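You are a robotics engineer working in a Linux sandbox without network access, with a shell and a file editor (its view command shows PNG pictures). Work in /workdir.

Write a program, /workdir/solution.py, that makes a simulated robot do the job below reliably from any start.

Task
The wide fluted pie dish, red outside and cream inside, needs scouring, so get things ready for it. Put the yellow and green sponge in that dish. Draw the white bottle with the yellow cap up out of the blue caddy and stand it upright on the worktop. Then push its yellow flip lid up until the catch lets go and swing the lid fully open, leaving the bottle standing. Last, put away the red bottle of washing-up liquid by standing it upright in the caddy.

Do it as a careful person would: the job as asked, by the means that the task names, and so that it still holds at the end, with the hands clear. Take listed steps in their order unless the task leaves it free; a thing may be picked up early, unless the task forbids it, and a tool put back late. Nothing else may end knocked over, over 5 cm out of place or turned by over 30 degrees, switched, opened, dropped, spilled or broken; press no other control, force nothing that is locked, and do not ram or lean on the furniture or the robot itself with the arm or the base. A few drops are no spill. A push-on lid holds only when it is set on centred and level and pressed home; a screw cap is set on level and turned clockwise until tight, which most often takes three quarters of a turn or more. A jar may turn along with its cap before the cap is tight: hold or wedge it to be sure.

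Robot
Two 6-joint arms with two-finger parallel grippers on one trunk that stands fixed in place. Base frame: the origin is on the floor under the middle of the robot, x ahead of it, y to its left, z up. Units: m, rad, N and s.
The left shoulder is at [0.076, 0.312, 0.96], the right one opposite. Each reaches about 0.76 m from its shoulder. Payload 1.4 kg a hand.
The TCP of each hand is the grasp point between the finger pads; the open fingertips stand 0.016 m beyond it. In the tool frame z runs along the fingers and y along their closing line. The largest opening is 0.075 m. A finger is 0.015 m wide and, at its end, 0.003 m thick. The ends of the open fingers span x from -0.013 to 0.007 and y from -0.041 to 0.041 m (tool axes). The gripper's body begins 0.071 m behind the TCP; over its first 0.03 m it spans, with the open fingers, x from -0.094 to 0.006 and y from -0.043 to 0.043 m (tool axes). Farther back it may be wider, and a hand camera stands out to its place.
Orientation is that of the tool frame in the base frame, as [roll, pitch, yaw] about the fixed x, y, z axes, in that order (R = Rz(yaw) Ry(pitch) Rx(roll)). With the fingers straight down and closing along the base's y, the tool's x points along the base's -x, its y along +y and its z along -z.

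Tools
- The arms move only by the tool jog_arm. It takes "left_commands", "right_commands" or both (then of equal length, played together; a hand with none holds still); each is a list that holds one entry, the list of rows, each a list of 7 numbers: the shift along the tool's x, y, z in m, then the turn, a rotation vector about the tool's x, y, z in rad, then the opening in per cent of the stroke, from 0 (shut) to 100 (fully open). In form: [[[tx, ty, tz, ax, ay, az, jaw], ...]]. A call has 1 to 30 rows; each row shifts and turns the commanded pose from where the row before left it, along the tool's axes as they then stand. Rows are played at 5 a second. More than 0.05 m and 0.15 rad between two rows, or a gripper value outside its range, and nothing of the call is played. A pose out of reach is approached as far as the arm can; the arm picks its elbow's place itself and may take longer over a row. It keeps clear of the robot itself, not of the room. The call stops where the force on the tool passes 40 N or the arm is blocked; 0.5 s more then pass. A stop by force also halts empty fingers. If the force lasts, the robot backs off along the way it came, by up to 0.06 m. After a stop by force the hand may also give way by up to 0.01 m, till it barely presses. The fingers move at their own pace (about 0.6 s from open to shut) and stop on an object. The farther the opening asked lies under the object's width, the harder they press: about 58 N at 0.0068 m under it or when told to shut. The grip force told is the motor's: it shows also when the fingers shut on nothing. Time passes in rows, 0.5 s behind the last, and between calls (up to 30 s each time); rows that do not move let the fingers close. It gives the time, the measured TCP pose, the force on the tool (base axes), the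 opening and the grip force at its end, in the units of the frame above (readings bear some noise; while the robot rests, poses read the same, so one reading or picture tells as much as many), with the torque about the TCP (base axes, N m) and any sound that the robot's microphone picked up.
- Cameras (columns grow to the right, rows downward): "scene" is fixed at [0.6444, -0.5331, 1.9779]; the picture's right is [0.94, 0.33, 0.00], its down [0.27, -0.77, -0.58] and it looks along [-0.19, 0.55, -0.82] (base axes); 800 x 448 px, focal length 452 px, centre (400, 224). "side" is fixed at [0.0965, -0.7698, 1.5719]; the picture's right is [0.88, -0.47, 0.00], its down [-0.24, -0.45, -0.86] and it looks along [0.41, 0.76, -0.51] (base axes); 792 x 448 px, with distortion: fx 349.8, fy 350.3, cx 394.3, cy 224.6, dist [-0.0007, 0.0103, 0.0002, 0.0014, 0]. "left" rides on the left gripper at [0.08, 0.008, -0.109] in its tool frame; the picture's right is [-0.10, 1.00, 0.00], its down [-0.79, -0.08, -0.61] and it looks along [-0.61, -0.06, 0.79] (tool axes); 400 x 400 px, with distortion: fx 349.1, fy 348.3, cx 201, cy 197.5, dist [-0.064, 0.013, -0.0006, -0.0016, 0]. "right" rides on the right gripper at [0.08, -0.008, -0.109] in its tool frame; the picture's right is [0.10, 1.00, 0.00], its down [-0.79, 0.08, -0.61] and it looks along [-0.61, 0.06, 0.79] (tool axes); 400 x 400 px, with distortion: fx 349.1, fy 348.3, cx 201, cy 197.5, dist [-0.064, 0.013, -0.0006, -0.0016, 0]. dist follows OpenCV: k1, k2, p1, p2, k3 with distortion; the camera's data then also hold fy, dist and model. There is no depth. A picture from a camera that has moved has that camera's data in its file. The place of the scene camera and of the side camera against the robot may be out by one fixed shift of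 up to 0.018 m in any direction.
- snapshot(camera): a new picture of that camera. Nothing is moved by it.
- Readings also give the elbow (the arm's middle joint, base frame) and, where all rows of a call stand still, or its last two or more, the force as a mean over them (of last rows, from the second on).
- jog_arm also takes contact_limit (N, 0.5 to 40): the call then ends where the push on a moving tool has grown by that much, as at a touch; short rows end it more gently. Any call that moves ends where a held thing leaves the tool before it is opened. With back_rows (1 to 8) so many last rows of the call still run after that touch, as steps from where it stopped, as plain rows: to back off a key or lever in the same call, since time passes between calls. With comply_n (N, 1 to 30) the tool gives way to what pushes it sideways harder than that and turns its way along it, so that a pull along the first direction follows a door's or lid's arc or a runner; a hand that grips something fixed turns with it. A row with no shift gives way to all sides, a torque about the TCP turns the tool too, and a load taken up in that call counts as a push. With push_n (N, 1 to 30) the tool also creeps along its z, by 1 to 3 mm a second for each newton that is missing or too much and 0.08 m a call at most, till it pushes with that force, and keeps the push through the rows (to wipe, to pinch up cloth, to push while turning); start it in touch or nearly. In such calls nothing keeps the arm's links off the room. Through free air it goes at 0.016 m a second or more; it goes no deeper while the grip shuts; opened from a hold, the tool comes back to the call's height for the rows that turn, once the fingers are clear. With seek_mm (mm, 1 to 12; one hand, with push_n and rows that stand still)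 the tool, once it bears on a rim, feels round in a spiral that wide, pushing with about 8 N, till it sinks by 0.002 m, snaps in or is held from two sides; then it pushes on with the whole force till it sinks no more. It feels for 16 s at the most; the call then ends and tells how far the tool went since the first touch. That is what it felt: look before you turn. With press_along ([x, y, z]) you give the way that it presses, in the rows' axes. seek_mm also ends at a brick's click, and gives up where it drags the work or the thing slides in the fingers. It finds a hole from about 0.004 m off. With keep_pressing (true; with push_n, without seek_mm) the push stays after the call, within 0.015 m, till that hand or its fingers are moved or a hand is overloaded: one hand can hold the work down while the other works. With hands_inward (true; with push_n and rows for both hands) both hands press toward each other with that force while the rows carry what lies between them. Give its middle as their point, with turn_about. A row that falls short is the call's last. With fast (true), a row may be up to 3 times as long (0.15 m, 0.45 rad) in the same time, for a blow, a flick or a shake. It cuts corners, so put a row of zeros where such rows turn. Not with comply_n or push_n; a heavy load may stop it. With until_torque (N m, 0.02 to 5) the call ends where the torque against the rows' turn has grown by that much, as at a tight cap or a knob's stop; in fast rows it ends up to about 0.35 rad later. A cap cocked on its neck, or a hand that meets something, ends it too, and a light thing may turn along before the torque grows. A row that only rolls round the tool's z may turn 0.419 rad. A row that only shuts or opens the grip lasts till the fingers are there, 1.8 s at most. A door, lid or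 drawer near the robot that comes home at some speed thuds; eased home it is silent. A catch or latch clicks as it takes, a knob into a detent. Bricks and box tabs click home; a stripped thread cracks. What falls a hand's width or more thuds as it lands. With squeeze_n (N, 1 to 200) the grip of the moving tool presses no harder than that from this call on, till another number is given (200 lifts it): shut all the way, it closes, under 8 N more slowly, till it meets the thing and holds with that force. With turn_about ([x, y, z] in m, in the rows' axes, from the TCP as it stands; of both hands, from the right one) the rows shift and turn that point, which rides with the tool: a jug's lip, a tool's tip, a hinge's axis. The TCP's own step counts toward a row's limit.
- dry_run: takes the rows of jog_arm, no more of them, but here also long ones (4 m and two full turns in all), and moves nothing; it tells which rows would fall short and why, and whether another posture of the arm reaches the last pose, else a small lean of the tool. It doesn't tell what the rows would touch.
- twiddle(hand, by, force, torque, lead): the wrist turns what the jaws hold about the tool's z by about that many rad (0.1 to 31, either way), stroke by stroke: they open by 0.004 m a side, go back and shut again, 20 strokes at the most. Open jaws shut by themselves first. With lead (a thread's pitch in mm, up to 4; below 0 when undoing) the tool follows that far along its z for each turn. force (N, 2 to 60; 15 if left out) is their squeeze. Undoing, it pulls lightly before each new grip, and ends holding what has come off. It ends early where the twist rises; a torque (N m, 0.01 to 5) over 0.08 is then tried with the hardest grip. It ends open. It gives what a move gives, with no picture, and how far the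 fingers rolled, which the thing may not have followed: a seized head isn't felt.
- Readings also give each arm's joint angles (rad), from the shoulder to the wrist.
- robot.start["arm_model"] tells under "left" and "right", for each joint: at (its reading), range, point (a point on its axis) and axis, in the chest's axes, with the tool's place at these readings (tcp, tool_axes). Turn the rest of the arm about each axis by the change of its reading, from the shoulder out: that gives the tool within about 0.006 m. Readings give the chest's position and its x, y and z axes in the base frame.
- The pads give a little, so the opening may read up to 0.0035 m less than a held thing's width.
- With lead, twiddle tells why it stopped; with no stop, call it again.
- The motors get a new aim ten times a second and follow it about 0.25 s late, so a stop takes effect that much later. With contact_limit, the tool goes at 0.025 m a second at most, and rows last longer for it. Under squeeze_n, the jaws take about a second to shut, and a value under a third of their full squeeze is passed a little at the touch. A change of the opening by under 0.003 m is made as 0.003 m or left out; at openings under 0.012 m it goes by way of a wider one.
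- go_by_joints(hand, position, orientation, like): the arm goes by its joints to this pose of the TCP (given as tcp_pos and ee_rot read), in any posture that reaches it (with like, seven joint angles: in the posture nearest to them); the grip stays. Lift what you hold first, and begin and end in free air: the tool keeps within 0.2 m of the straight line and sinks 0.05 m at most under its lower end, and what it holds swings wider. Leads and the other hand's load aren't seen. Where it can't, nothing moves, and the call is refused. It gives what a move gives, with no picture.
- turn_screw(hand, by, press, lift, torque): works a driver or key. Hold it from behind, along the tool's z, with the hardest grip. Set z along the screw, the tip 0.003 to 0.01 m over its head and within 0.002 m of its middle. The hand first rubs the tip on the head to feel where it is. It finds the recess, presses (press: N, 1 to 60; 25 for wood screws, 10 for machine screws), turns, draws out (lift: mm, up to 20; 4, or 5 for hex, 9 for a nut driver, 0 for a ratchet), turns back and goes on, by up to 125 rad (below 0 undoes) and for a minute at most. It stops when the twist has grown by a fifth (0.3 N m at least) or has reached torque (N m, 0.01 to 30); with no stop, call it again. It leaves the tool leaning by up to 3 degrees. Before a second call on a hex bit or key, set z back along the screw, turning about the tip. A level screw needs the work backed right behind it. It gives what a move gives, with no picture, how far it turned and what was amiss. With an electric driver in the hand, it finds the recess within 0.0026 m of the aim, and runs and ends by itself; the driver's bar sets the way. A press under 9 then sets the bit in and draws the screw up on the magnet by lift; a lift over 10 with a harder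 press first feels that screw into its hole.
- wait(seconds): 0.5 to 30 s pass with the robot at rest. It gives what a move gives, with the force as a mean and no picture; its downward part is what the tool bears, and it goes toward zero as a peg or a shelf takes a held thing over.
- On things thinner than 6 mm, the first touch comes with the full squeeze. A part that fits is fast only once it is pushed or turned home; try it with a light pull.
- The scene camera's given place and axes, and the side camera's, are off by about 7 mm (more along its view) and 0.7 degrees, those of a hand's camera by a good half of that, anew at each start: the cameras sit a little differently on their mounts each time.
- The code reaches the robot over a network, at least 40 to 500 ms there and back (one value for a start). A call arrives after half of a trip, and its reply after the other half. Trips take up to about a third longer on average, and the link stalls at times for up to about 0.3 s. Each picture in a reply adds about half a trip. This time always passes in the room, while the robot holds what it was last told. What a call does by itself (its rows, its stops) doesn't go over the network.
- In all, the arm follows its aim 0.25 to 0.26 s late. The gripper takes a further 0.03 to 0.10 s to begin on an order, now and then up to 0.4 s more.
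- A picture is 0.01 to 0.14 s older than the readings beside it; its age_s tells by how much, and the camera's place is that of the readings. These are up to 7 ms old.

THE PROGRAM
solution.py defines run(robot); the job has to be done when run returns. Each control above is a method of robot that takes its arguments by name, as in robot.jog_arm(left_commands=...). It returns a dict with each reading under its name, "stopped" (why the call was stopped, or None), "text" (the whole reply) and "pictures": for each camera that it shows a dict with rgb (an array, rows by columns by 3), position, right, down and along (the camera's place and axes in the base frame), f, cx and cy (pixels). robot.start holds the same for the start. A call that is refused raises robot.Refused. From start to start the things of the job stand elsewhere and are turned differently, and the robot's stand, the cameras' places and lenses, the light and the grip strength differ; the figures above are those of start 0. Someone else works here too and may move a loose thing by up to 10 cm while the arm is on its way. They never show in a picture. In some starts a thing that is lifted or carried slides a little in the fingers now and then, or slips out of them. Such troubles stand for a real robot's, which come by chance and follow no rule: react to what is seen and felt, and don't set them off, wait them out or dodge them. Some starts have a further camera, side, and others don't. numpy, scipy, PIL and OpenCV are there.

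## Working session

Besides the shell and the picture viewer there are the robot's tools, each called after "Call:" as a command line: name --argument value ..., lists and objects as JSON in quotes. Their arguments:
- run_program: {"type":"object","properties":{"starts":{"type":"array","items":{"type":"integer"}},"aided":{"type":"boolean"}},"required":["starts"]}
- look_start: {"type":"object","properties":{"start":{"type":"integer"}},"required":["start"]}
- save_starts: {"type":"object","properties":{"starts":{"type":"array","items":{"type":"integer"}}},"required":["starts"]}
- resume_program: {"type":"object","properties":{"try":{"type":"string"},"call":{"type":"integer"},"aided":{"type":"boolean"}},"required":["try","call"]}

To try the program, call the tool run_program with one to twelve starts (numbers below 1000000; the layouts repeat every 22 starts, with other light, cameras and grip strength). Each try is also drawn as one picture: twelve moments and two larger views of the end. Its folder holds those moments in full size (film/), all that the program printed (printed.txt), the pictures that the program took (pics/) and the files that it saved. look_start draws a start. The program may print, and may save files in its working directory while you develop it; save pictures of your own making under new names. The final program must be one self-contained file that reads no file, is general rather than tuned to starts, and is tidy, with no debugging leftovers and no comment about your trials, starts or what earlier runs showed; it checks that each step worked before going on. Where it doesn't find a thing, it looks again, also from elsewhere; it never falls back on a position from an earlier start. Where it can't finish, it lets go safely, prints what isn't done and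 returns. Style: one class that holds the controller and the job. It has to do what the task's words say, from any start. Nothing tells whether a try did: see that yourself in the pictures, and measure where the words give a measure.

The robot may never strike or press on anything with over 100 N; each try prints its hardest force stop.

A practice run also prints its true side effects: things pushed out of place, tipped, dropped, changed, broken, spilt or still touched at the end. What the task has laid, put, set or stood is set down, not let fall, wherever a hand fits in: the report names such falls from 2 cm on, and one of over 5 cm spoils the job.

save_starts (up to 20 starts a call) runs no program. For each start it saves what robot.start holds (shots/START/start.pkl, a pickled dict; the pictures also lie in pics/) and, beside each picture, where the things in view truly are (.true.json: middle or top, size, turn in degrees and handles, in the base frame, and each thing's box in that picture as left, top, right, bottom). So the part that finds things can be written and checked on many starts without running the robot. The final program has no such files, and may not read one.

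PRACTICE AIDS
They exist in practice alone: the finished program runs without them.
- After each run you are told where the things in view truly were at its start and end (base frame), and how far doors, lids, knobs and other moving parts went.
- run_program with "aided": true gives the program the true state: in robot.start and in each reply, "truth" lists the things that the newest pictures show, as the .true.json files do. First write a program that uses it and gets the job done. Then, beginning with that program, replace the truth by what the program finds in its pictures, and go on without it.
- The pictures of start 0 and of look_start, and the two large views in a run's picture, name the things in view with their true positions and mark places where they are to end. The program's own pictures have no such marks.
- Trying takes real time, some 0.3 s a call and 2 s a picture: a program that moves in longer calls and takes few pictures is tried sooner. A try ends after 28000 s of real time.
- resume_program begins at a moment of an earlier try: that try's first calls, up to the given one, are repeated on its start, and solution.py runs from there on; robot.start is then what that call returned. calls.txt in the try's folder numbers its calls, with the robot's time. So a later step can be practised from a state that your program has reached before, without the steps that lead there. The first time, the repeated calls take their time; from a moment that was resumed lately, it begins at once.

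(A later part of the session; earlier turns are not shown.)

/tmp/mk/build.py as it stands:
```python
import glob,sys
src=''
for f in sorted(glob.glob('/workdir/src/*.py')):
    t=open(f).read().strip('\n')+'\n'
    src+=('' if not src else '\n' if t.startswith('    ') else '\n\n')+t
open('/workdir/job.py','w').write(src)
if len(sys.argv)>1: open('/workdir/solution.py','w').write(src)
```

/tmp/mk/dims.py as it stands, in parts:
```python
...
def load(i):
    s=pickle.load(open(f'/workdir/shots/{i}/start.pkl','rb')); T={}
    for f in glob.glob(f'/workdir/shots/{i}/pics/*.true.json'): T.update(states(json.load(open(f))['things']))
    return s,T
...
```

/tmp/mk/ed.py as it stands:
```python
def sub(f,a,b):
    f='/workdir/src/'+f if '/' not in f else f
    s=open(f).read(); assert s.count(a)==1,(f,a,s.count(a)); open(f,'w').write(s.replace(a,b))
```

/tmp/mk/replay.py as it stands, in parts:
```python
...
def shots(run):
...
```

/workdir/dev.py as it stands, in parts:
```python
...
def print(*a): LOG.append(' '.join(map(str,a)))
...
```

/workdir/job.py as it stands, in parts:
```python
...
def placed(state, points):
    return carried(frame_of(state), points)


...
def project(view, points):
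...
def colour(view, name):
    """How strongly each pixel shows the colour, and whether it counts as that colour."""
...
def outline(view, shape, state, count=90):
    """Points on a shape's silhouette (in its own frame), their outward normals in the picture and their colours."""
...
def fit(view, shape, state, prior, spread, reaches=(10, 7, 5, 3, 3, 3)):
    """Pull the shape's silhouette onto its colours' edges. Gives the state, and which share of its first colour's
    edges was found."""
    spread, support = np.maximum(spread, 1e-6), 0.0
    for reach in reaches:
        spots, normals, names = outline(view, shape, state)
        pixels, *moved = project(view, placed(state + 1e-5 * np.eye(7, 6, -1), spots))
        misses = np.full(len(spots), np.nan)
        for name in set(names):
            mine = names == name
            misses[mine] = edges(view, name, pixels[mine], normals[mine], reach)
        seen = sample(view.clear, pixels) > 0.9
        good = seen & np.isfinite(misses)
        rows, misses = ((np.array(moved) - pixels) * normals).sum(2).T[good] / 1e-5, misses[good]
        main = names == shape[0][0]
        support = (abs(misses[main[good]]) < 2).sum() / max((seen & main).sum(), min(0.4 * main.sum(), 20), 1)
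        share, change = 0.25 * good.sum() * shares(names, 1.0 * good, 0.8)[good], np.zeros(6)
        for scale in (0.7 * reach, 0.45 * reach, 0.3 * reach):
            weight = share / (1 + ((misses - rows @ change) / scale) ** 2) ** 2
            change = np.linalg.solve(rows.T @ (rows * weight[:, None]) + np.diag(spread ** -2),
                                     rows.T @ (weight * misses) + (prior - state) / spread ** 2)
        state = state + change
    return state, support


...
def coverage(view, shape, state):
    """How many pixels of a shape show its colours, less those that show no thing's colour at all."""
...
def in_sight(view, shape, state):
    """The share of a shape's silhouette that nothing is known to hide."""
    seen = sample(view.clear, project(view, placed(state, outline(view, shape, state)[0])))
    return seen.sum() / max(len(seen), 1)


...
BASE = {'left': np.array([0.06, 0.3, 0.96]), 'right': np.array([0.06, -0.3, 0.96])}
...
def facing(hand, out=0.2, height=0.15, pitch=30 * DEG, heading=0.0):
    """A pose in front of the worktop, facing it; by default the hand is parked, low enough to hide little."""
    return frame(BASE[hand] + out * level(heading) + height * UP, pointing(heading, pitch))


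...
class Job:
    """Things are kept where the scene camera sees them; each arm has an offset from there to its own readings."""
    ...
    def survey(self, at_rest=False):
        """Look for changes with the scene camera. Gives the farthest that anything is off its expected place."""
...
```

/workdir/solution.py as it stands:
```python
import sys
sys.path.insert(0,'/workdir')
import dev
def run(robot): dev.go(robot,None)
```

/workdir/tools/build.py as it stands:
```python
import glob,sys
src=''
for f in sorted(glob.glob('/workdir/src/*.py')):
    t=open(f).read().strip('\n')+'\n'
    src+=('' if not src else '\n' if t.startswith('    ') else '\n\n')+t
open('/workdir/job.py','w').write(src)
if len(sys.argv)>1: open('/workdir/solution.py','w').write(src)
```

```bash
cd /workdir && cp solution_v56.py solution.py && grep -h MOVED runs/066*/log.txt runs/065*/log.txt; grep -E "survey|look_for$|Trouble" runs/066_start163/log.txt | head -6 | cut -c1-200; cat > tools/cad.py <<'E'
import sys; sys.path[:0]=['/workdir','/workdir/tools']
from replay import *
from job import *
ims=[]; k=0
for c,cam,j,T,lid in shots(sys.argv[1]):
    if cam!='scene': continue
    k+=1
    if k>3: break
    of,os_,ofit=job.find,job.search,job.fit; last={}
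    def s2(*a): r=os_(*a); last['score']=r; return r
    def fit2(*a): r=ofit(*a); last['fit']=r; return r
    def f2(v,th,g,*a):
        r=of(v,th,g,*a)
        if th.name=='caddy':
            s=last['fit'][0]; print(c,a,'search',last['score'][1][:4].round(3),'fit',s[:4].round(3),f"score {last['score'][0]:.2f} sup {last['fit'][1]:.2f} sight {in_sight(v,th.shape,s):.2f} cov {coverage(v,th.shape,s):.0f}",r is not None,'true',T['caddy'][:4].round(3))
            im=np.clip(v.rgb,0,255).astype(np.uint8)[:,:,::-1].copy(); m=cv2.cvtColor((colour(v,'blue')[1]*200+55*(1-v.clear)).astype(np.uint8),cv2.COLOR_GRAY2BGR)
            for x,y in project(v,placed(s,outline(v,th.shape,s)[0])).round().astype(int):
                for i in(im,m): cv2.circle(i,(x,y),1,(0,255,0),-1)
            ims.append(np.hstack([im,m]))
        return r
    job.find,job.search,job.fit=f2,s2,fit2; j.survey(True); job.find,job.search,job.fit=of,os_,ofit
cv2.imwrite('view/q.png',np.vstack([ims[0],ims[-1]]))
E
python3 tools/cad.py 066_start163
```

```text
[5] survey 0 unsure ['caddy'] w(0.493,0.121,0.923,-90)(4,-29) r(0.475,-0.361,0.923,-92)(4,-42) d(0.681,-0.270,0.923,-90)(12,-23) s(0.435,-0.100,0.923,-120)(3,-26)
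[9] survey 0 unsure ['caddy'] w(0.493,0.121,0.923,-90)(4,-29) r(0.475,-0.361,0.923,-92)(4,-42) d(0.681,-0.270,0.923,-90)(12,-23) s(0.435,-0.100,0.923,-120)(3,-26)
Trouble: the caddy is nowhere to be seen
[32] survey 0 unsure [] w(0.493,0.121,0.923,-90)(4,-29) r(0.475,-0.361,0.923,-92)(4,-42) d(0.681,-0.270,0.923,-90)(12,-23) s(0.435,-0.100,0.923,-120)(3,-26) c(0.551,0.213,0.923,-88)(3,-27)
[34] survey 0 unsure [] w(0.493,0.121,0.927,-90)(4,-29) r(0.475,-0.361,0.923,-92)(4,-42) d(0.681,-0.270,0.923,-90)(12,-23) s(0.435,-0.100,0.923,-120)(3,-26) c(0.551,0.213,0.923,-88)(3,-27)
[44] survey 0 unsure ['sponge'] w(0.493,0.121,0.927,-90)(4,-29) r(0.475,-0.361,0.923,-92)(4,-42) d(0.681,-0.270,0.923,-90)(12,-23) s(0.435,-0.101,0.923,-118)(3,-28) c(0.551,0.213,0.923,-88)(3,-27)
5 (0.65,) search [ 0.556  0.164  0.923 -1.571] fit [ 0.551  0.213  0.923 -1.542] score 0.60 sup 0.33 sight 0.65 cov 27170 False true [ 0.548  0.24   0.923 -1.571]
9 (0.65,) search [ 0.556  0.164  0.923 -1.571] fit [ 0.551  0.213  0.923 -1.542] score 0.60 sup 0.33 sight 0.65 cov 27180 False true [ 0.548  0.24   0.923 -1.571]
32 (0.65,) search [ 0.556  0.164  0.923 -1.571] fit [ 0.551  0.213  0.923 -1.542] score 0.60 sup 0.39 sight 0.65 cov 27164 True true [ 0.548  0.24   0.923 -1.571]
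```

View /workdir/view/q.png

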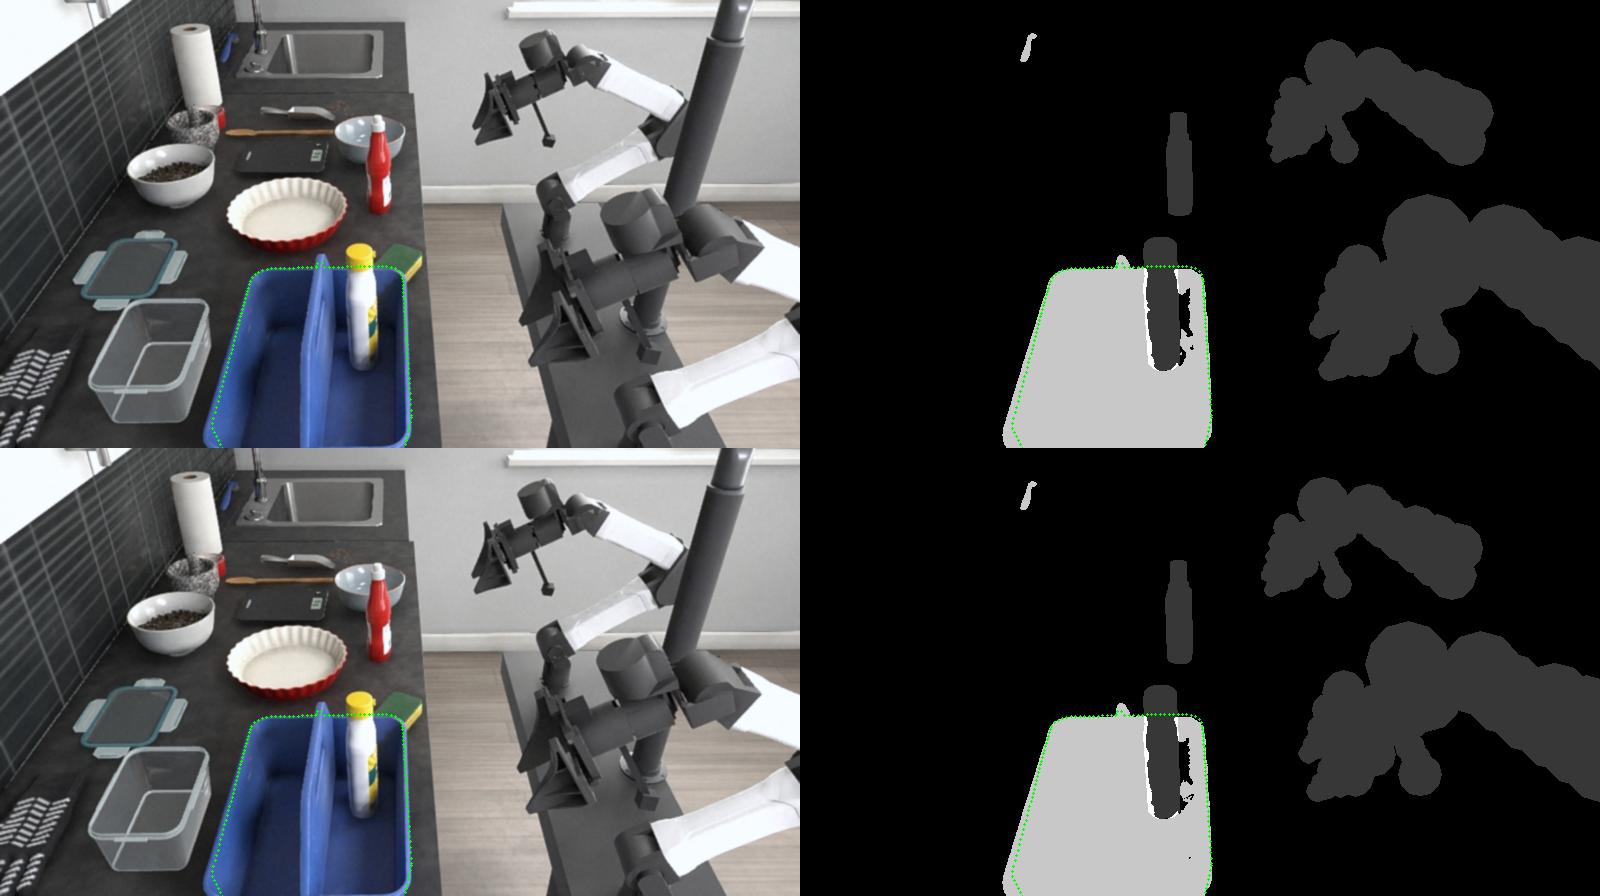

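```bash
cd /workdir && python3 - <<'E'
import sys; sys.path.insert(0,'tools')
from ed import sub
sub('src/c_vision.py','''        support = (abs(misses[main[good]]) < 2).sum() / max((seen & main).sum(), min(0.4 * main.sum(), 20), 1)
''','''        hits = abs(misses[main[good]]) < 2 / 3 * reach
        support = hits.sum() / max((seen & main).sum(), min(0.4 * main.sum(), 20), 1)
''')
E
python3 tools/build.py; cat > tools/first.py <<'E'
"""first.py K N: the first survey of every start, with each thing's score and support"""
import sys; sys.path[:0]=['/workdir','/workdir/tools']
import glob,json,os,job
from job import *
D={}
for d in sorted(glob.glob('/workdir/runs/0*_start*')):
    f=sorted(glob.glob(d+'/pics/00[5-9]_scene.png'))
    if f and int(d.split('/')[-1][:3])>=33 and open(d+'/calls.txt').readline().split()[0]=='1': D[int(d.split('start')[1])]=(d,f[0])
class R: pass
only=[int(a) for a in sys.argv[3:]]
for n,(d,f) in sorted(D.items())[int(sys.argv[1])::int(sys.argv[2])]:
    if only and n not in only: continue
    r=R(); r.start={}; new=int(d.split('/')[-1][:3])>=65
    for h in BASE:
        P=facing(h) if new else facing(h,0.22,0.22); r.start|={h+'_tcp_pos':P[:3,3],h+'_ee_rot':Rotation.from_matrix(P[:3,:3]).as_euler('xyz'),h+'_finger_gap':0.075}
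    j=Job(r); p=json.load(open(f[:-4]+'.json')); p['rgb']=cv2.imread(f)[:,:,::-1].copy(); j.picture=lambda c:p
    of,os_,ofit=job.find,job.search,job.fit; last={}; out=[]
    def s2(*a): r=os_(*a); last['score']=r; return r
    def fit2(*a): r=ofit(*a); last['fit']=r; return r
    def f2(v,th,g,*a):
        r=of(v,th,g,*a); s=last['fit'][0]
        out.append(f"{th.name[0]} {last['score'][0]:.2f} {last['fit'][1]:.2f} {in_sight(v,th.shape,s):.2f} {int(r is not None)} {s[0]:.3f} {s[1]:.3f}"); return r
    job.find,job.search,job.fit=f2,s2,fit2; j.survey(True); job.find,job.search,job.fit=of,os_,ofit
    print(n,'|',' | '.join(sorted(out)),flush=True)
E
export OMP_NUM_THREADS=1 OPENBLAS_NUM_THREADS=1; (timeout 570 python3 tools/first.py 0 2 > /tmp/a.txt 2>&1 &  timeout 570 python3 tools/first.py 1 2 > /tmp/b.txt 2>&1; wait); cat /tmp/a.txt /tmp/b.txt > /tmp/first.txt; wc -l /tmp/first.txt; python3 - <<'E'
import numpy as np
R={}
for l in open('/tmp/first.txt'):
    p=l.split('|')
    for x in p[1:]:
        x=x.split(); R.setdefault(x[0],[]).append([int(p[0]),*map(float,x[1:])])
for k,v in R.items():
    v=np.array(v); ok=v[v[:,4]>0]
    print(k,len(v),'missed',[(int(r[0]),*r[1:4].tolist()) for r in v[v[:,4]==0]])
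    print('   weakest',[(int(r[0]),*r[1:4].tolist()) for r in ok[np.argsort(ok[:,2])[:5]]],'median',np.median(ok[:,1:3],0))
E
```

```text
129 /tmp/first.txt
c 129 missed []
   weakest [(69, 0.55, 0.62, 0.64), (122, 0.57, 0.67, 0.63), (78, 0.66, 0.75, 0.73), (139, 0.65, 0.77, 1.0), (87, 0.81, 0.84, 0.96)] median [0.86 0.99]
d 129 missed []
   weakest [(110, 0.7, 0.46, 1.0), (139, 0.44, 0.46, 1.0), (99, 0.61, 0.47, 1.0), (76, 0.62, 0.48, 1.0), (120, 0.61, 0.48, 1.0)] median [0.7  0.61]
r 129 missed []
   weakest [(48, 0.51, 0.63, 1.0), (42, 0.53, 0.64, 1.0), (98, 0.5, 0.66, 1.0), (130, 0.38, 0.67, 0.81), (77, 0.61, 0.67, 1.0)] median [0.61 0.83]
s 129 missed [(1, 0.25, 0.0, 1.0), (54, 0.28, 0.0, 0.97), (58, 0.34, 0.0, 0.97), (70, 0.29, 0.0, 0.87), (74, 0.25, 1.0, 0.46), (92, 0.31, 0.0, 0.98), (130, 0.3, 0.0, 0.96), (34, 0.25, 0.0, 1.0), (41, 0.22, 0.0, 0.79), (49, 0.26, 0.0, 1.0), (63, 0.26, 0.0, 1.0), (65, 0.34, 0.0, 0.85), (85, 0.35, 0.0, 0.88), (111, 0.28, 0.0, 0.88), (119, 0.23, 1.0, 0.47)]
   weakest [(145, 0.41, 0.54, 1.0), (55, 0.41, 0.72, 0.85), (107, 0.46, 0.74, 0.96), (16, 0.35, 0.75, 0.84), (57, 0.36, 0.75, 0.83)] median [0.53 1.  ]
w 129 missed []
   weakest [(30, 0.65, 0.7, 1.0), (78, 0.72, 0.77, 1.0), (57, 0.68, 0.77, 1.0), (12, 0.7, 0.78, 1.0), (61, 0.73, 0.78, 1.0)] median [0.73 1.  ]
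```

```bash
cd /workdir && ls && ls src && python3 tools/build.py x && wc solution.py && awk 'length>120' solution.py | wc -l && diff <(cat solution_v56.py) solution.py | head -300
```

```text
__pycache__
data
dev.py
devlib.py
exp.py
exp1.py
exp2.py
job.py
job_old.py
looks.py
pics
runs
shots
solution.py
solution_v49.py
solution_v50.py
solution_v53.py
solution_v56.py
src
src_old
src_standup
src_v18
src_v21
src_v32
src_v33
src_v35
src_v38
src_v39
src_v40pre
src_v47
src_v48
src_v50
src_v53
src_v56
start0
t_rel.py
tools
view
a_geom.py
b_shapes.py
c_vision.py
d_arm.py
e_room.py
f_grips.py
z1_motion.py
z2_look.py
z3_plan.py
z4_steps.py
 1547 10237 82448 solution.py
0
413c413,414
<         support = (abs(misses[main[good]]) < 2).sum() / max((seen & main).sum(), min(0.4 * main.sum(), 20), 1)
---
>         hits = abs(misses[main[good]]) < 2 / 3 * reach
>         support = hits.sum() / max((seen & main).sum(), min(0.4 * main.sum(), 20), 1)
578,579c579,580
< def facing(hand, out=0.22, height=0.22, pitch=30 * DEG, heading=0.0):
<     """A pose in front of the worktop, facing it; by default the one in which the hand is parked."""
---
> def facing(hand, out=0.2, height=0.15, pitch=30 * DEG, heading=0.0):
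>     """A pose in front of the worktop, facing it; by default the hand is parked, low enough to hide little."""
669a671,673
> # Balls along the line from the elbow to the wrist and above it, in lengths of that line.
> FOREARM_BALLS = np.vstack([mesh(np.linspace(0, 1, 6), [0]), [[0.15, 0.2], [0.35, 0.15], [0.55, 0.1]]])
> 
678,679c682,683
<     """Centres and radii of balls that cover the fingers, then the hand and the forearm."""
<     pose, points, _ = forward(hand, joints)
---
>     """Centres and radii of balls that cover the fingers, then the hand, the cranked forearm and the wrist's motor."""
>     pose, points, axes = forward(hand, joints)
682,684c686,691
<     part = np.linspace(0, 1, 6)[:, None]
<     forearm = points[..., 2:3, :] * (1 - part) + points[..., 3:4, :] * part
<     return np.concatenate([carried(pose, balls[:, :3]), forearm], -2), np.r_[balls[:, 3], np.full(len(part), 0.045)]
---
>     elbow, forearm = points[..., 2:3, :], points[..., 3:4, :] - points[..., 2:3, :]
>     along, above = FOREARM_BALLS.T[..., None]
>     rest = [elbow + along * forearm + above * np.cross(forearm, axes[..., 2:3, :]),
>             points[..., 4:5, :] + 0.06 * axes[..., 4:5, :]]
>     return (np.concatenate([carried(pose, balls[:, :3]), *rest], -2),
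>             np.r_[balls[:, 3], np.full(len(FOREARM_BALLS) + 1, 0.045)])
784a792
>         self.alarms = 0                 # how often in a row an approach has been given up because things had moved
923c931,932
<         """Move to a pose by a way that keeps clear of the things and of the other arm, and keeps a bottle upright."""
---
>         """Move to a pose by a way that keeps clear of the things and of the other arm, and that keeps a held bottle
>         upright, low and over the worktop."""
925c934
<         start, end = arm.goal, inverse(hand, pose)
---
>         start, end, laden = arm.goal, inverse(hand, pose), arm.holds in BOTTLES
933,935c942,946
<         def margins(detours, count):
<             """Along each stretch, the room to the things, to the other arm and to the limits of arm and load."""
<             joints = np.linspace(corners(detours)[:, :-1], corners(detours)[:, 1:], count + 1)[1:]
---
>         def along(detours, count):
>             return np.linspace(corners(detours)[:, :-1], corners(detours)[:, 1:], count + 1)[1:]
> 
>         def margins(joints):
>             """The room to the things, to the other arm and to the limits of arm and load."""
940c951
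<                 if arm.holds != 'sponge':
---
>                 if laden:
945,946c956,961
<             lengths = np.linalg.norm(np.diff(corners(detours), axis=1), axis=2)
<             return (lengths * (crowding(margins(detours, 9) - BERTHS).sum(-1).mean(0) + 0.2)).sum(1)
---
>             joints, lengths = along(detours, 9), np.linalg.norm(np.diff(corners(detours), axis=1), axis=2)
>             toll = crowding(margins(joints) - BERTHS - [0.012 * laden, 0, 0]).sum(-1) + 0.2
>             if laden:
>                 foot = (forward(hand, joints)[0] @ np.linalg.inv(arm.grip))[..., :3, 3]
>                 toll += 5 * abs(foot[..., 2] - TOP - 0.05) + 25 * np.maximum(EDGE + 0.05 - foot[..., 0], 0)
>             return (lengths * toll.mean(0)).sum(1)
950c965
<             if (margins(detours, 20) - BERTHS).min() < enough:
---
>             if (margins(along(detours, 20)) - BERTHS).min() < enough:
953c968
<         margin = margins(detours, 20).min(-1)
---
>         margin = margins(along(detours, 20)).min(-1)
1274c1289,1290
<         if self.survey() > 0.025:
---
>         self.alarms = self.alarms + 1 if self.survey() > 0.025 * (1 + self.alarms) else 0
>         if self.alarms:
```

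```bash
cd /workdir && cp solution.py solution_v67.py && rm -rf src_v67 && cp -r src src_v67 && python3 -c "import ast;ast.parse(open('solution.py').read())" && (python3 -m pyflakes solution.py 2>/dev/null; true) && sed -n 1,420p solution.py
```

```text
"""Gets things ready for scouring the pie dish.

The sponge goes into the dish, the white bottle comes out of the caddy and has its flip lid opened, and the red bottle
goes into the caddy. Things are found by fitting their silhouettes to the pictures: roughly with the scene camera,
then closely with the camera of the hand that is to take them. Units are m, rad and N.
"""
from functools import lru_cache
from types import SimpleNamespace

import cv2
import numpy as np
from scipy.spatial.transform import Rotation

UP = np.array([0.0, 0.0, 1.0])
DEG = np.pi / 180
TOP = 0.923             # height of the worktop
EDGE = 0.36             # x of the worktop's front edge


# ---------------------------------------------------------------- geometry

def unit(vector):
    return vector / np.linalg.norm(vector, axis=-1, keepdims=True)


def turn(vector):
    """Rotation matrix (or a stack of them) of a rotation vector."""
    return Rotation.from_rotvec(vector).as_matrix()


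def turn_between(a, b):
    """Rotation vector, in a's own axes, that leads from pose a to pose b."""
    return Rotation.from_matrix(a[:3, :3].T @ b[:3, :3]).as_rotvec()


def level(heading):
    """Horizontal unit vector with this heading."""
    return np.stack([np.cos(heading), np.sin(heading), np.zeros_like(heading)], -1)


def wrap(angle, period=2 * np.pi):
    return (angle + period / 2) % period - period / 2


def mesh(*axes):
    """Every combination of the given values, one to a row."""
    return np.stack(np.meshgrid(*axes, indexing='ij'), -1).reshape(-1, len(axes))


def frame(position, axes):
    """Pose (or stack of poses) as a 4 x 4 matrix."""
    position = np.asarray(position, float)
    pose = np.zeros(np.broadcast_shapes(position.shape[:-1], axes.shape[:-2]) + (4, 4))
    pose[..., :3, :3], pose[..., :3, 3], pose[..., 3, 3] = axes, position, 1
    return pose


def frame_of(state):
    """Pose of a thing from its state: [x, y, z of its foot, yaw, lean about x, lean about y]."""
    return frame(state[..., :3], turn(state[..., [4, 5, 3]] * [1, 1, 0]) @ turn(state[..., 3:4] * UP))


def state_of(pose):
    """State of a thing that stands upright at this pose."""
    yaw = np.arctan2(pose[..., 1, :1], pose[..., 0, :1])
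    return np.concatenate([pose[..., :3, 3], yaw, 0 * yaw, 0 * yaw], -1)


def carried(pose, points):
    """Points given in a pose's frame, in the base frame."""
    return points @ np.swapaxes(pose[..., :3, :3], -1, -2) + pose[..., None, :3, 3]


def placed(state, points):
    return carried(frame_of(state), points)


def shifted(pose, shift):
    return frame(pose[..., :3, 3] + shift, pose[..., :3, :3])


def distance(a, b):
    """How far two states or points lie apart on the worktop."""
    return np.linalg.norm(a[..., :2] - b[..., :2], axis=-1)


def straight(start, end, count):
    """Evenly spaced poses on the way from one pose to another, without the first."""
    part = np.arange(1, count + 1)[:, None] / count
    return frame(start[:3, 3] + part * (end - start)[:3, 3], start[:3, :3] @ turn(part * turn_between(start, end)))


def best(entries):
    """The entry that begins with the highest score."""
    return max(entries, key=lambda entry: entry[0])


def minimise(cost, bounds, random, rounds=10, size=150):
    """Parameters within the bounds that make the cost least, by differential evolution."""
    low, high = np.array(bounds, float).T
    trials = np.vstack([(low + high) / 2, random.uniform(low, high, (5 * size, len(low)))])
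    costs = cost(trials)
    for done in range(rounds):
        keep = np.argsort(costs)[:20]
        base, plus, minus = trials[keep][random.integers(20, size=(3, size))]
        noise = random.normal(size=base.shape) * (high - low) * 0.06 * (1 - done / rounds)
        new = np.clip(base + (0.6 * (plus - minus) + noise) * (random.random(base.shape) < 0.7), low, high)
        trials, costs = np.vstack([trials[keep], new]), np.r_[costs[keep], cost(new)]
    return trials[costs.argmin()], costs.min()


# ---------------------------------------------------------------- the things

def ring(a, b, z, power=2.0, count=32):
    """Points of a level superellipse with half-axes a and b."""
    angle = np.linspace(0, 2 * np.pi, count, endpoint=False)
    circle = level(angle)
    return np.sign(circle) * abs(circle) ** (2 / power) * [a, b, 0] + z * UP


def rounded(a, b, radius, z):
    """Points of a level rectangle with half-sides a and b and rounded corners."""
    points = ring(radius, radius, z, count=24) @ turn(UP * np.pi / 24)
    return points + np.sign(points) * [a - radius, b - radius, 0]


def piece(colour_name, *rings):
    """A convex piece of one colour."""
    return colour_name, np.vstack(rings)


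SPONGE = [piece('green', rounded(0.048, 0.0325, 0.004, 0.024), rounded(0.048, 0.0325, 0.004, 0.032)),
          piece('foam', rounded(0.048, 0.0325, 0.004, 0.0), rounded(0.048, 0.0325, 0.004, 0.024))]
DISH = [piece('pale', ring(0.124, 0.124, 0.045))]
CADDY = [piece('blue', rounded(0.165, 0.115, 0.025, 0.0), rounded(0.18, 0.13, 0.035, 0.115)),
         piece('blue', mesh([-0.065, 0.065], [-0.004, 0.004], [0.115, 0.21]))]
WHITE_BODY = [piece('pale', ring(0.018, 0.018, 0.184), ring(0.0172, 0.0172, 0.191)),
              piece('pale', ring(0.027, 0.019, 0.17, 2.2), ring(0.018, 0.018, 0.184)),
              piece('pale', ring(0.04, 0.023, 0.135, 2.4), ring(0.039, 0.023, 0.148, 2.4),
                    ring(0.0355, 0.0222, 0.157, 2.3), ring(0.027, 0.019, 0.17, 2.2)),
              piece('pale', ring(0.04, 0.023, 0.0, 2.4), ring(0.04, 0.023, 0.135, 2.4))]
RED_BOTTLE = [piece('red', ring(0.039, 0.025, 0.1, 2.4), ring(0.039, 0.025, 0.128, 2.4),
                    ring(0.0355, 0.0235, 0.14, 2.4), ring(0.0255, 0.019, 0.16, 2.2)),
              piece('red', ring(0.0255, 0.019, 0.16, 2.2), ring(0.016, 0.014, 0.18)),
              piece('red', ring(0.016, 0.014, 0.18), ring(0.012, 0.012, 0.196)),
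              piece('pale', ring(0.015, 0.015, 0.196), ring(0.015, 0.015, 0.211)),
              piece('pale', ring(0.009, 0.009, 0.211), ring(0.009, 0.009, 0.223), ring(0.007, 0.007, 0.225)),
              piece('red', ring(0.034, 0.023, 0.07, 2.4), ring(0.039, 0.025, 0.1, 2.4)),
              piece('red', ring(0.036, 0.022, 0.0, 2.4), ring(0.039, 0.025, 0.006, 2.4),
                    ring(0.039, 0.025, 0.04, 2.4), ring(0.034, 0.023, 0.07, 2.4))]

HINGE = np.array([0.0, 0.02, 0.207])        # the white bottle's y leads from the lid's tab to its hinge
LID_ANGLES = np.arange(0, 151, 10) * DEG


def on_lid(angle, points):
    """Where points of the shut flip lid come to lie when it is open by this angle."""
    return (points - HINGE) @ turn([-angle, 0, 0]).T + HINGE


def lid_arc(angle):
    """Point under the lid at which a fingertip swings it at this angle, and the pitch of the fingers there."""
    radius = np.interp(angle, [10 * DEG, 60 * DEG], [0.033, 0.027])
    return on_lid(angle, HINGE + [0, -radius, 0.003]), np.interp(angle, [10 * DEG, 120 * DEG], [10 * DEG, 25 * DEG])


def white_bottle(angle):
    """The white bottle with its lid open by this angle."""
    lid = np.vstack([ring(0.0195, 0.0195, 0.205), ring(0.0195, 0.0195, 0.2135), ring(0.018, 0.018, 0.2148)])
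    return [piece('yellow', ring(0.0195, 0.0195, 0.191), ring(0.0195, 0.0195, 0.205)),
            piece('yellow', on_lid(angle, lid))] + WHITE_BODY


# shape, band: its silhouette, and the width of the strip along it that is searched
# yaws, tilts: the turns about the vertical and about its own x at which it is sought, in degrees
# blocks: what it takes up, as [half length, half width, corner radius, height, wall or 0 if solid, y of the middle]
# height, spot, width, squeeze: where it is gripped, with which spot of the tool, how wide it is there and how hard
# grips: bounds of the hand's pitch and roll on it, and of how far off its middle it may be taken
# weight, middle, hull: its weight, the height at which that acts, and points on its outside
THINGS = {
    'white bottle': SimpleNamespace(
        shape=white_bottle(0), band=0.005, yaws=[0], tilts=[0],
        blocks=[[0.04, 0.023, 0.018, 0.16, 0, 0], [0.028, 0.022, 0.021, 0.215, 0, 0]],
        height=0.203, spot=(-0.007, 0, -0.002), width=0.039, squeeze=200, grips=[(-5 * DEG, 15 * DEG), (0, 0), (0, 0)],
        weight=6.5, middle=0.095, hull=np.vstack([ring(0.04, 0.023, z, 2.4, 8) for z in (0, 0.07, 0.14)])),
    'red bottle': SimpleNamespace(
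        shape=RED_BOTTLE, band=0.005, yaws=range(-90, 90, 30), tilts=[0],
        blocks=[[0.039, 0.025, 0.02, 0.15, 0, 0], [0.025, 0.019, 0.018, 0.175, 0, 0],
                [0.015, 0.015, 0.015, 0.226, 0, 0]],
        height=0.203, spot=(-0.007, 0, -0.002), width=0.03, squeeze=200, grips=[(-8 * DEG, 15 * DEG), (0, 0), (0, 0)],
        weight=5.0, middle=0.085, hull=np.vstack([ring(0.039, 0.025, z, 2.4, 8) for z in (0, 0.065, 0.13)])),
    'caddy': SimpleNamespace(
        shape=CADDY, band=0.012, yaws=[0, -15, 15], tilts=[0], height=0.1,
        blocks=[[0.176, 0.126, 0.03, 0.118, 0.01, 0], [0.17, 0.005, 0.002, 0.14, 0, 0],
                [0.125, 0.005, 0.002, 0.18, 0, 0], [0.085, 0.005, 0.002, 0.212, 0, 0]]),
    'dish': SimpleNamespace(
        shape=DISH, band=0.008, yaws=[0], tilts=[0], height=0.045, blocks=[[0.118, 0.118, 0.118, 0.046, 0.018, 0]]),
    'sponge': SimpleNamespace(
        shape=SPONGE, band=0.007, yaws=range(-80, 100, 20), tilts=[0, 90, -90, 180],
        blocks=[[0.048, 0.033, 0.004, 0.032, 0, 0]], height=0.022, spot=(0, 0, 0), width=0.042, squeeze=10,
        grips=[(35 * DEG, 110 * DEG), (-18 * DEG, 18 * DEG), (-0.025, 0.025)],
        weight=0.0, middle=0.016, hull=mesh([-0.048, 0, 0.048], [-0.032, 0.032], [0, 0.032]))}
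BOTTLES = 'white bottle', 'red bottle'


def around(block, margin):
    """Points whose hull holds a block with this much to spare."""
    length, width, corner, height, wall, middle = block
    sizes = np.add([length, width, corner], margin + wall / 2)
    return np.vstack([rounded(*sizes, -margin), rounded(*sizes, height + margin)]) + [0, middle, 0]


@lru_cache(None)
def posture(name, tilt=0, lid=0.0):
    """A thing with its lid, if it has one, open by this angle; or the sponge as it rests at this tilt."""
    thing = SimpleNamespace(**vars(THINGS[name]), name=name)
    if name == 'white bottle' and lid:
        thing.shape, thing.blocks = white_bottle(lid), thing.blocks + [[0.02, 0.02, 0.02, 0.24, 0, 0.034]]
    if tilt:
        axes = turn([tilt * DEG, 0, 0])
        corners = thing.hull @ axes.T
        pose = frame([0, -corners[:, 1].mean(), -corners[:, 2].min()], axes)
        thing.shape = [(colour_name, carried(pose, points)) for colour_name, points in thing.shape]
        thing.hull = carried(pose, thing.hull)
        length, width, height = thing.hull.max(0)
        thing.blocks, thing.yaws = [[length, width, 0.004, height, 0, 0]], range(-90, 90, 10)
        if abs(tilt) == 90:
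            thing.height, thing.width = height / 2, 0.026
    return thing


# Where things are set down: the floor's height, how high a thing has to be lifted to get in or out, and the bounds of
# its place (x and y in the site's frame), of how far it may lean, and of how far short of that place it may hover.
SITES = {
    'worktop': SimpleNamespace(floor=0.0, lift=0.045, bounds=[(EDGE + 0.08, 0.6), (-0.5, 0.3), (0, 0), (0, 0)]),
    'dish': SimpleNamespace(floor=0.008, lift=0.07, bounds=[(-0.035, 0.035)] * 2 + [(0, 30 * DEG), (0, 0.07)]),
    'caddy': SimpleNamespace(floor=0.004, lift=0.15, bounds=[(-0.11, 0.11), (-0.066, -0.06), (0, 10 * DEG), (0, 0)])}
HEADINGS = (-120 * DEG, 120 * DEG)

# Bounds of the left hand's height and pitch on the white bottle, and of the right hand's slant to the lid.
LID_CHOICES = [(0.11, 0.13), (0, 14 * DEG), (0, 22 * DEG)]


# ---------------------------------------------------------------- pictures

def make_view(picture):
    """A picture with its camera. axes holds the camera's right, down and along as rows; error is how far off it may
    show a known thing; glint is the width in pixels up to which a gap in a colour is taken for a highlight."""
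    rgb = cv2.GaussianBlur(np.asarray(picture['rgb'], np.float32), (0, 0), 0.7)
    pixels = rgb[::4, ::4].reshape(-1, 3) + 1
    grey = pixels[(pixels.min(1) > 0.65 * pixels.max(1)) & (pixels.max(1) < 245)]
    rgb /= np.median(np.vstack([grey / grey.mean(1, keepdims=True), np.ones((100, 3))]), 0)
    return SimpleNamespace(
        rgb=rgb, clear=np.ones(rgb.shape[:2], np.float32), colours={}, error=0.003, glint=1,
        position=np.array(picture['position'], float),
        axes=Rotation.from_matrix([picture['right'], picture['down'], picture['along']]).as_matrix(),
        focal=np.array([picture['f'], picture.get('fy', picture['f'])]),
        centre=np.array([picture['cx'], picture['cy']]), dist=np.array(picture.get('dist', np.zeros(5)), float))


def project(view, points):
    local = (points - view.position) @ view.axes.T
    xy = np.clip(local[..., :2] / np.maximum(local[..., 2:], 0.005), -2.5, 2.5)
    x, y = xy[..., 0], xy[..., 1]
    r2 = x * x + y * y
    k1, k2, p1, p2, k3 = view.dist
    gain = 1 + r2 * (k1 + r2 * (k2 + r2 * k3))
    bent = np.stack([x * gain + 2 * p1 * x * y + p2 * (r2 + 2 * x * x),
                     y * gain + 2 * p2 * x * y + p1 * (r2 + 2 * y * y)], -1)
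    return bent * view.focal + view.centre


def paint(view, image, points, value):
    """Fill the part of an image that a convex body covers."""
    cv2.fillConvexPoly(image, cv2.convexHull(np.round(project(view, points)).astype(np.int32)), value)


def hide(view, points):
    """Mark the part of the picture behind a convex body as telling nothing."""
    paint(view, view.clear, points, 0)


def sample(image, pixels):
    """Image values at fractional pixels; zero outside the picture."""
    flat = pixels.reshape(-1, 2).astype(np.float32)
    count = len(flat)
    flat = np.pad(flat, ((0, 1024 - count % 1024), (0, 0)))
    values = cv2.remap(image, flat.reshape(-1, 1024, 2), None, cv2.INTER_LINEAR, borderValue=0)
    return values.ravel()[:count].reshape(pixels.shape[:-1])


def colour(view, name):
    """How strongly each pixel shows the colour, and whether it counts as that colour."""
    if name not in view.colours:
        r, g, b = np.moveaxis(view.rgb, 2, 0)
        if name == 'foam':
            strength = np.minimum(r, g)
            member = (colour(view, 'yellow')[1] > 0) | (strength > 185)
        elif name == 'blue':
            strength = b - r
            member = (strength > 0.33 * b + 6) & (b - g > 0.17 * b + 2)
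        elif name == 'red':
            strength = r - np.maximum(g, b)
            member = strength > 0.45 * r + 8
        elif name == 'yellow':
            strength = np.minimum(r, g) - b
            member = (strength > 0.26 * r + 8) & (g > 0.66 * r)
        elif name == 'green':
            strength = np.minimum(g - (r + b) / 2, g - r)
            member = (g - (r + b) / 2 > 0.05 * g + 3) & (g - r > 0.03 * g + 1) & (r < 185)
        elif name == 'pale':
            strength = view.rgb.min(2)
            member = (strength > 100) & (strength > 0.6 * view.rgb.max(2))
        else:
            strength = -60 * np.log(g + 10)
            member = g < 0.8 * cv2.dilate(g, np.ones((15, 15), np.uint8))
        images = strength, member.astype(np.float32)
        if name in ('yellow', 'red', 'blue'):
            kernel = cv2.getStructuringElement(cv2.MORPH_ELLIPSE, (view.glint, view.glint))
            images = [cv2.morphologyEx(image, cv2.MORPH_CLOSE, kernel) for image in images]
        view.colours[name] = images
    return view.colours[name]


def outline(view, shape, state, count=90):
    """Points on a shape's silhouette (in its own frame), their outward normals in the picture and their colours."""
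    pose = frame_of(state)
    pixels = [project(view, carried(pose, points)) for _, points in shape]
    hulls = [cv2.convexHull(p.astype(np.float32), returnPoints=False)[:, 0] for p in pixels]
    sides = [np.roll(p[hull], -1, 0) - p[hull] for p, hull in zip(pixels, hulls)]
    lengths = [np.linalg.norm(side, axis=1) + 1e-9 for side in sides]
    normals = [np.c_[side[:, 1], -side[:, 0]] / length[:, None] for side, length in zip(sides, lengths)]
    spacing = np.clip(np.linalg.norm([length.sum() for length in lengths]) / count, 1.5, 400 / count)
    depths = [np.linalg.norm(carried(pose, points).mean(0) - view.position) for _, points in shape]
    found = []
    for i, (name, points) in enumerate(shape):
        ends = np.cumsum(lengths[i])
        along = np.arange(0, ends[-1], spacing)
        side = np.searchsorted(ends, along, 'right')
        part = (1 - (ends[side] - along) / lengths[i][side])[:, None]
        spots = points[hulls[i][side]] * (1 - part) + points[np.roll(hulls[i], -1)[side]] * part
        border = project(view, carried(pose, spots))
        keep = np.ones(len(spots), bool)
        for j, (other, _) in enumerate(shape):
            if j != i and not (name in ('green', 'red') and other != name and depths[i] < depths[j]):
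                beyond = border + (1 + view.glint / 2 if other == name else 1.5) * normals[i][side]
                gap = ((beyond[:, None] - pixels[j][hulls[j]]) * normals[j]).sum(2).max(1)
                keep &= gap > (0 if other == name or j > i else -3)
        found.append((spots[keep], normals[i][side][keep], np.full(keep.sum(), name, object)))
    return [np.concatenate(column) for column in zip(*found)]


def shares(names, weights, pale):
    """How much each point of an outline counts: each colour alike, but pale less, as walls and shade mimic it."""
    weights = weights * [(pale if name == 'pale' else 1) / max(weights[names == name].sum(), 10) for name in names]
    return weights / max(weights.sum(), 1e-9)


def search(view, shape, states, shifts, band):
    """Among the states, each moved by each shift, the one that best has the shape's colours just inside its
    silhouette and not just outside; what lies well below its origin counts little. Gives the score and that state."""
    depth = np.linalg.norm(placed(states[len(states) // 2], shape[0][1]).mean(0) - view.position)
    blur = np.clip(0.5 * band * view.focal[0] / depth, 0.5, 10)
    images = {name: cv2.GaussianBlur(colour(view, name)[1] * view.clear, (0, 0), blur) for name, _ in shape}
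    found = [(0.0, states[0])]
    for state in states:
        spots, normals, names = outline(view, shape, state, 44)
        points, outward = placed(state, spots), band * normals @ view.axes[:2]
        weights = shares(names, np.exp(-(np.minimum(spots[:, 2], 0) / 0.03) ** 2), 0.25)
        score = np.zeros(len(shifts))
        for name in set(names):
            mine = names == name
            inside = sample(images[name], project(view, (points - outward)[mine] + shifts[:, None]))
            outside = sample(images[name], project(view, (points + outward)[mine] + shifts[:, None]))
            score += (inside - outside) @ weights[mine]
        found.append((score.max(), state + np.r_[shifts[score.argmax()], 0, 0, 0]))
    return best(found)


def edges(view, name, pixels, normals, reach):
    """How far along each normal the colour ends; NaN where it does not within reach."""
    strength, member = colour(view, name)
    steps = np.arange(-reach - 3, reach + 3.1, 0.5)
    line = pixels[:, None] + steps[:, None] * normals[:, None]
    values, within, clear = sample(strength, line), sample(member, line), sample(view.clear, line)
    fall = np.maximum(values[:, 4:-8] - values[:, 8:-4], 0)
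    wanted = (within[:, :-12] + within[:, 2:-10] > 0.8) & (within[:, 12:] < 0.6)
    if name == 'pale':
        values = np.array([sample(channel, line) for channel in cv2.split(view.rgb)])
        fall = np.linalg.norm(values[..., 4:-8] - values[..., 8:-4], axis=0)
        wanted = (fall > 8) & (fall >= np.roll(fall, 1, 1)) & (fall >= np.roll(fall, -1, 1))
    steps = steps[6:-6]
    merit = fall * wanted * (clear[:, 12:] > 0.9) * np.exp(-0.5 * (steps / reach) ** 2)
    weight = fall ** 2 * (abs(steps - steps[merit.argmax(1)][:, None]) < 1.6) + 1e-9
    return np.where(merit.max(1) > 2, (weight * steps).sum(1) / weight.sum(1), np.nan)


def fit(view, shape, state, prior, spread, reaches=(10, 7, 5, 3, 3, 3)):
    """Pull the shape's silhouette onto its colours' edges. Gives the state, and which share of its first colour's
    edges was found."""
    spread, support = np.maximum(spread, 1e-6), 0.0
    for reach in reaches:
        spots, normals, names = outline(view, shape, state)
        pixels, *moved = project(view, placed(state + 1e-5 * np.eye(7, 6, -1), spots))
        misses = np.full(len(spots), np.nan)
        for name in set(names):
            mine = names == name
            misses[mine] = edges(view, name, pixels[mine], normals[mine], reach)
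        seen = sample(view.clear, pixels) > 0.9
        good = seen & np.isfinite(misses)
        rows, misses = ((np.array(moved) - pixels) * normals).sum(2).T[good] / 1e-5, misses[good]
        main = names == shape[0][0]
        hits = abs(misses[main[good]]) < 2 / 3 * reach
        support = hits.sum() / max((seen & main).sum(), min(0.4 * main.sum(), 20), 1)
        share, change = 0.25 * good.sum() * shares(names, 1.0 * good, 0.8)[good], np.zeros(6)
        for scale in (0.7 * reach, 0.45 * reach, 0.3 * reach):
            weight = share / (1 + ((misses - rows @ change) / scale) ** 2) ** 2
            change = np.linalg.solve(rows.T @ (rows * weight[:, None]) + np.diag(spread ** -2),
                                     rows.T @ (weight * misses) + (prior - state) / spread ** 2)
        state = state + change
```

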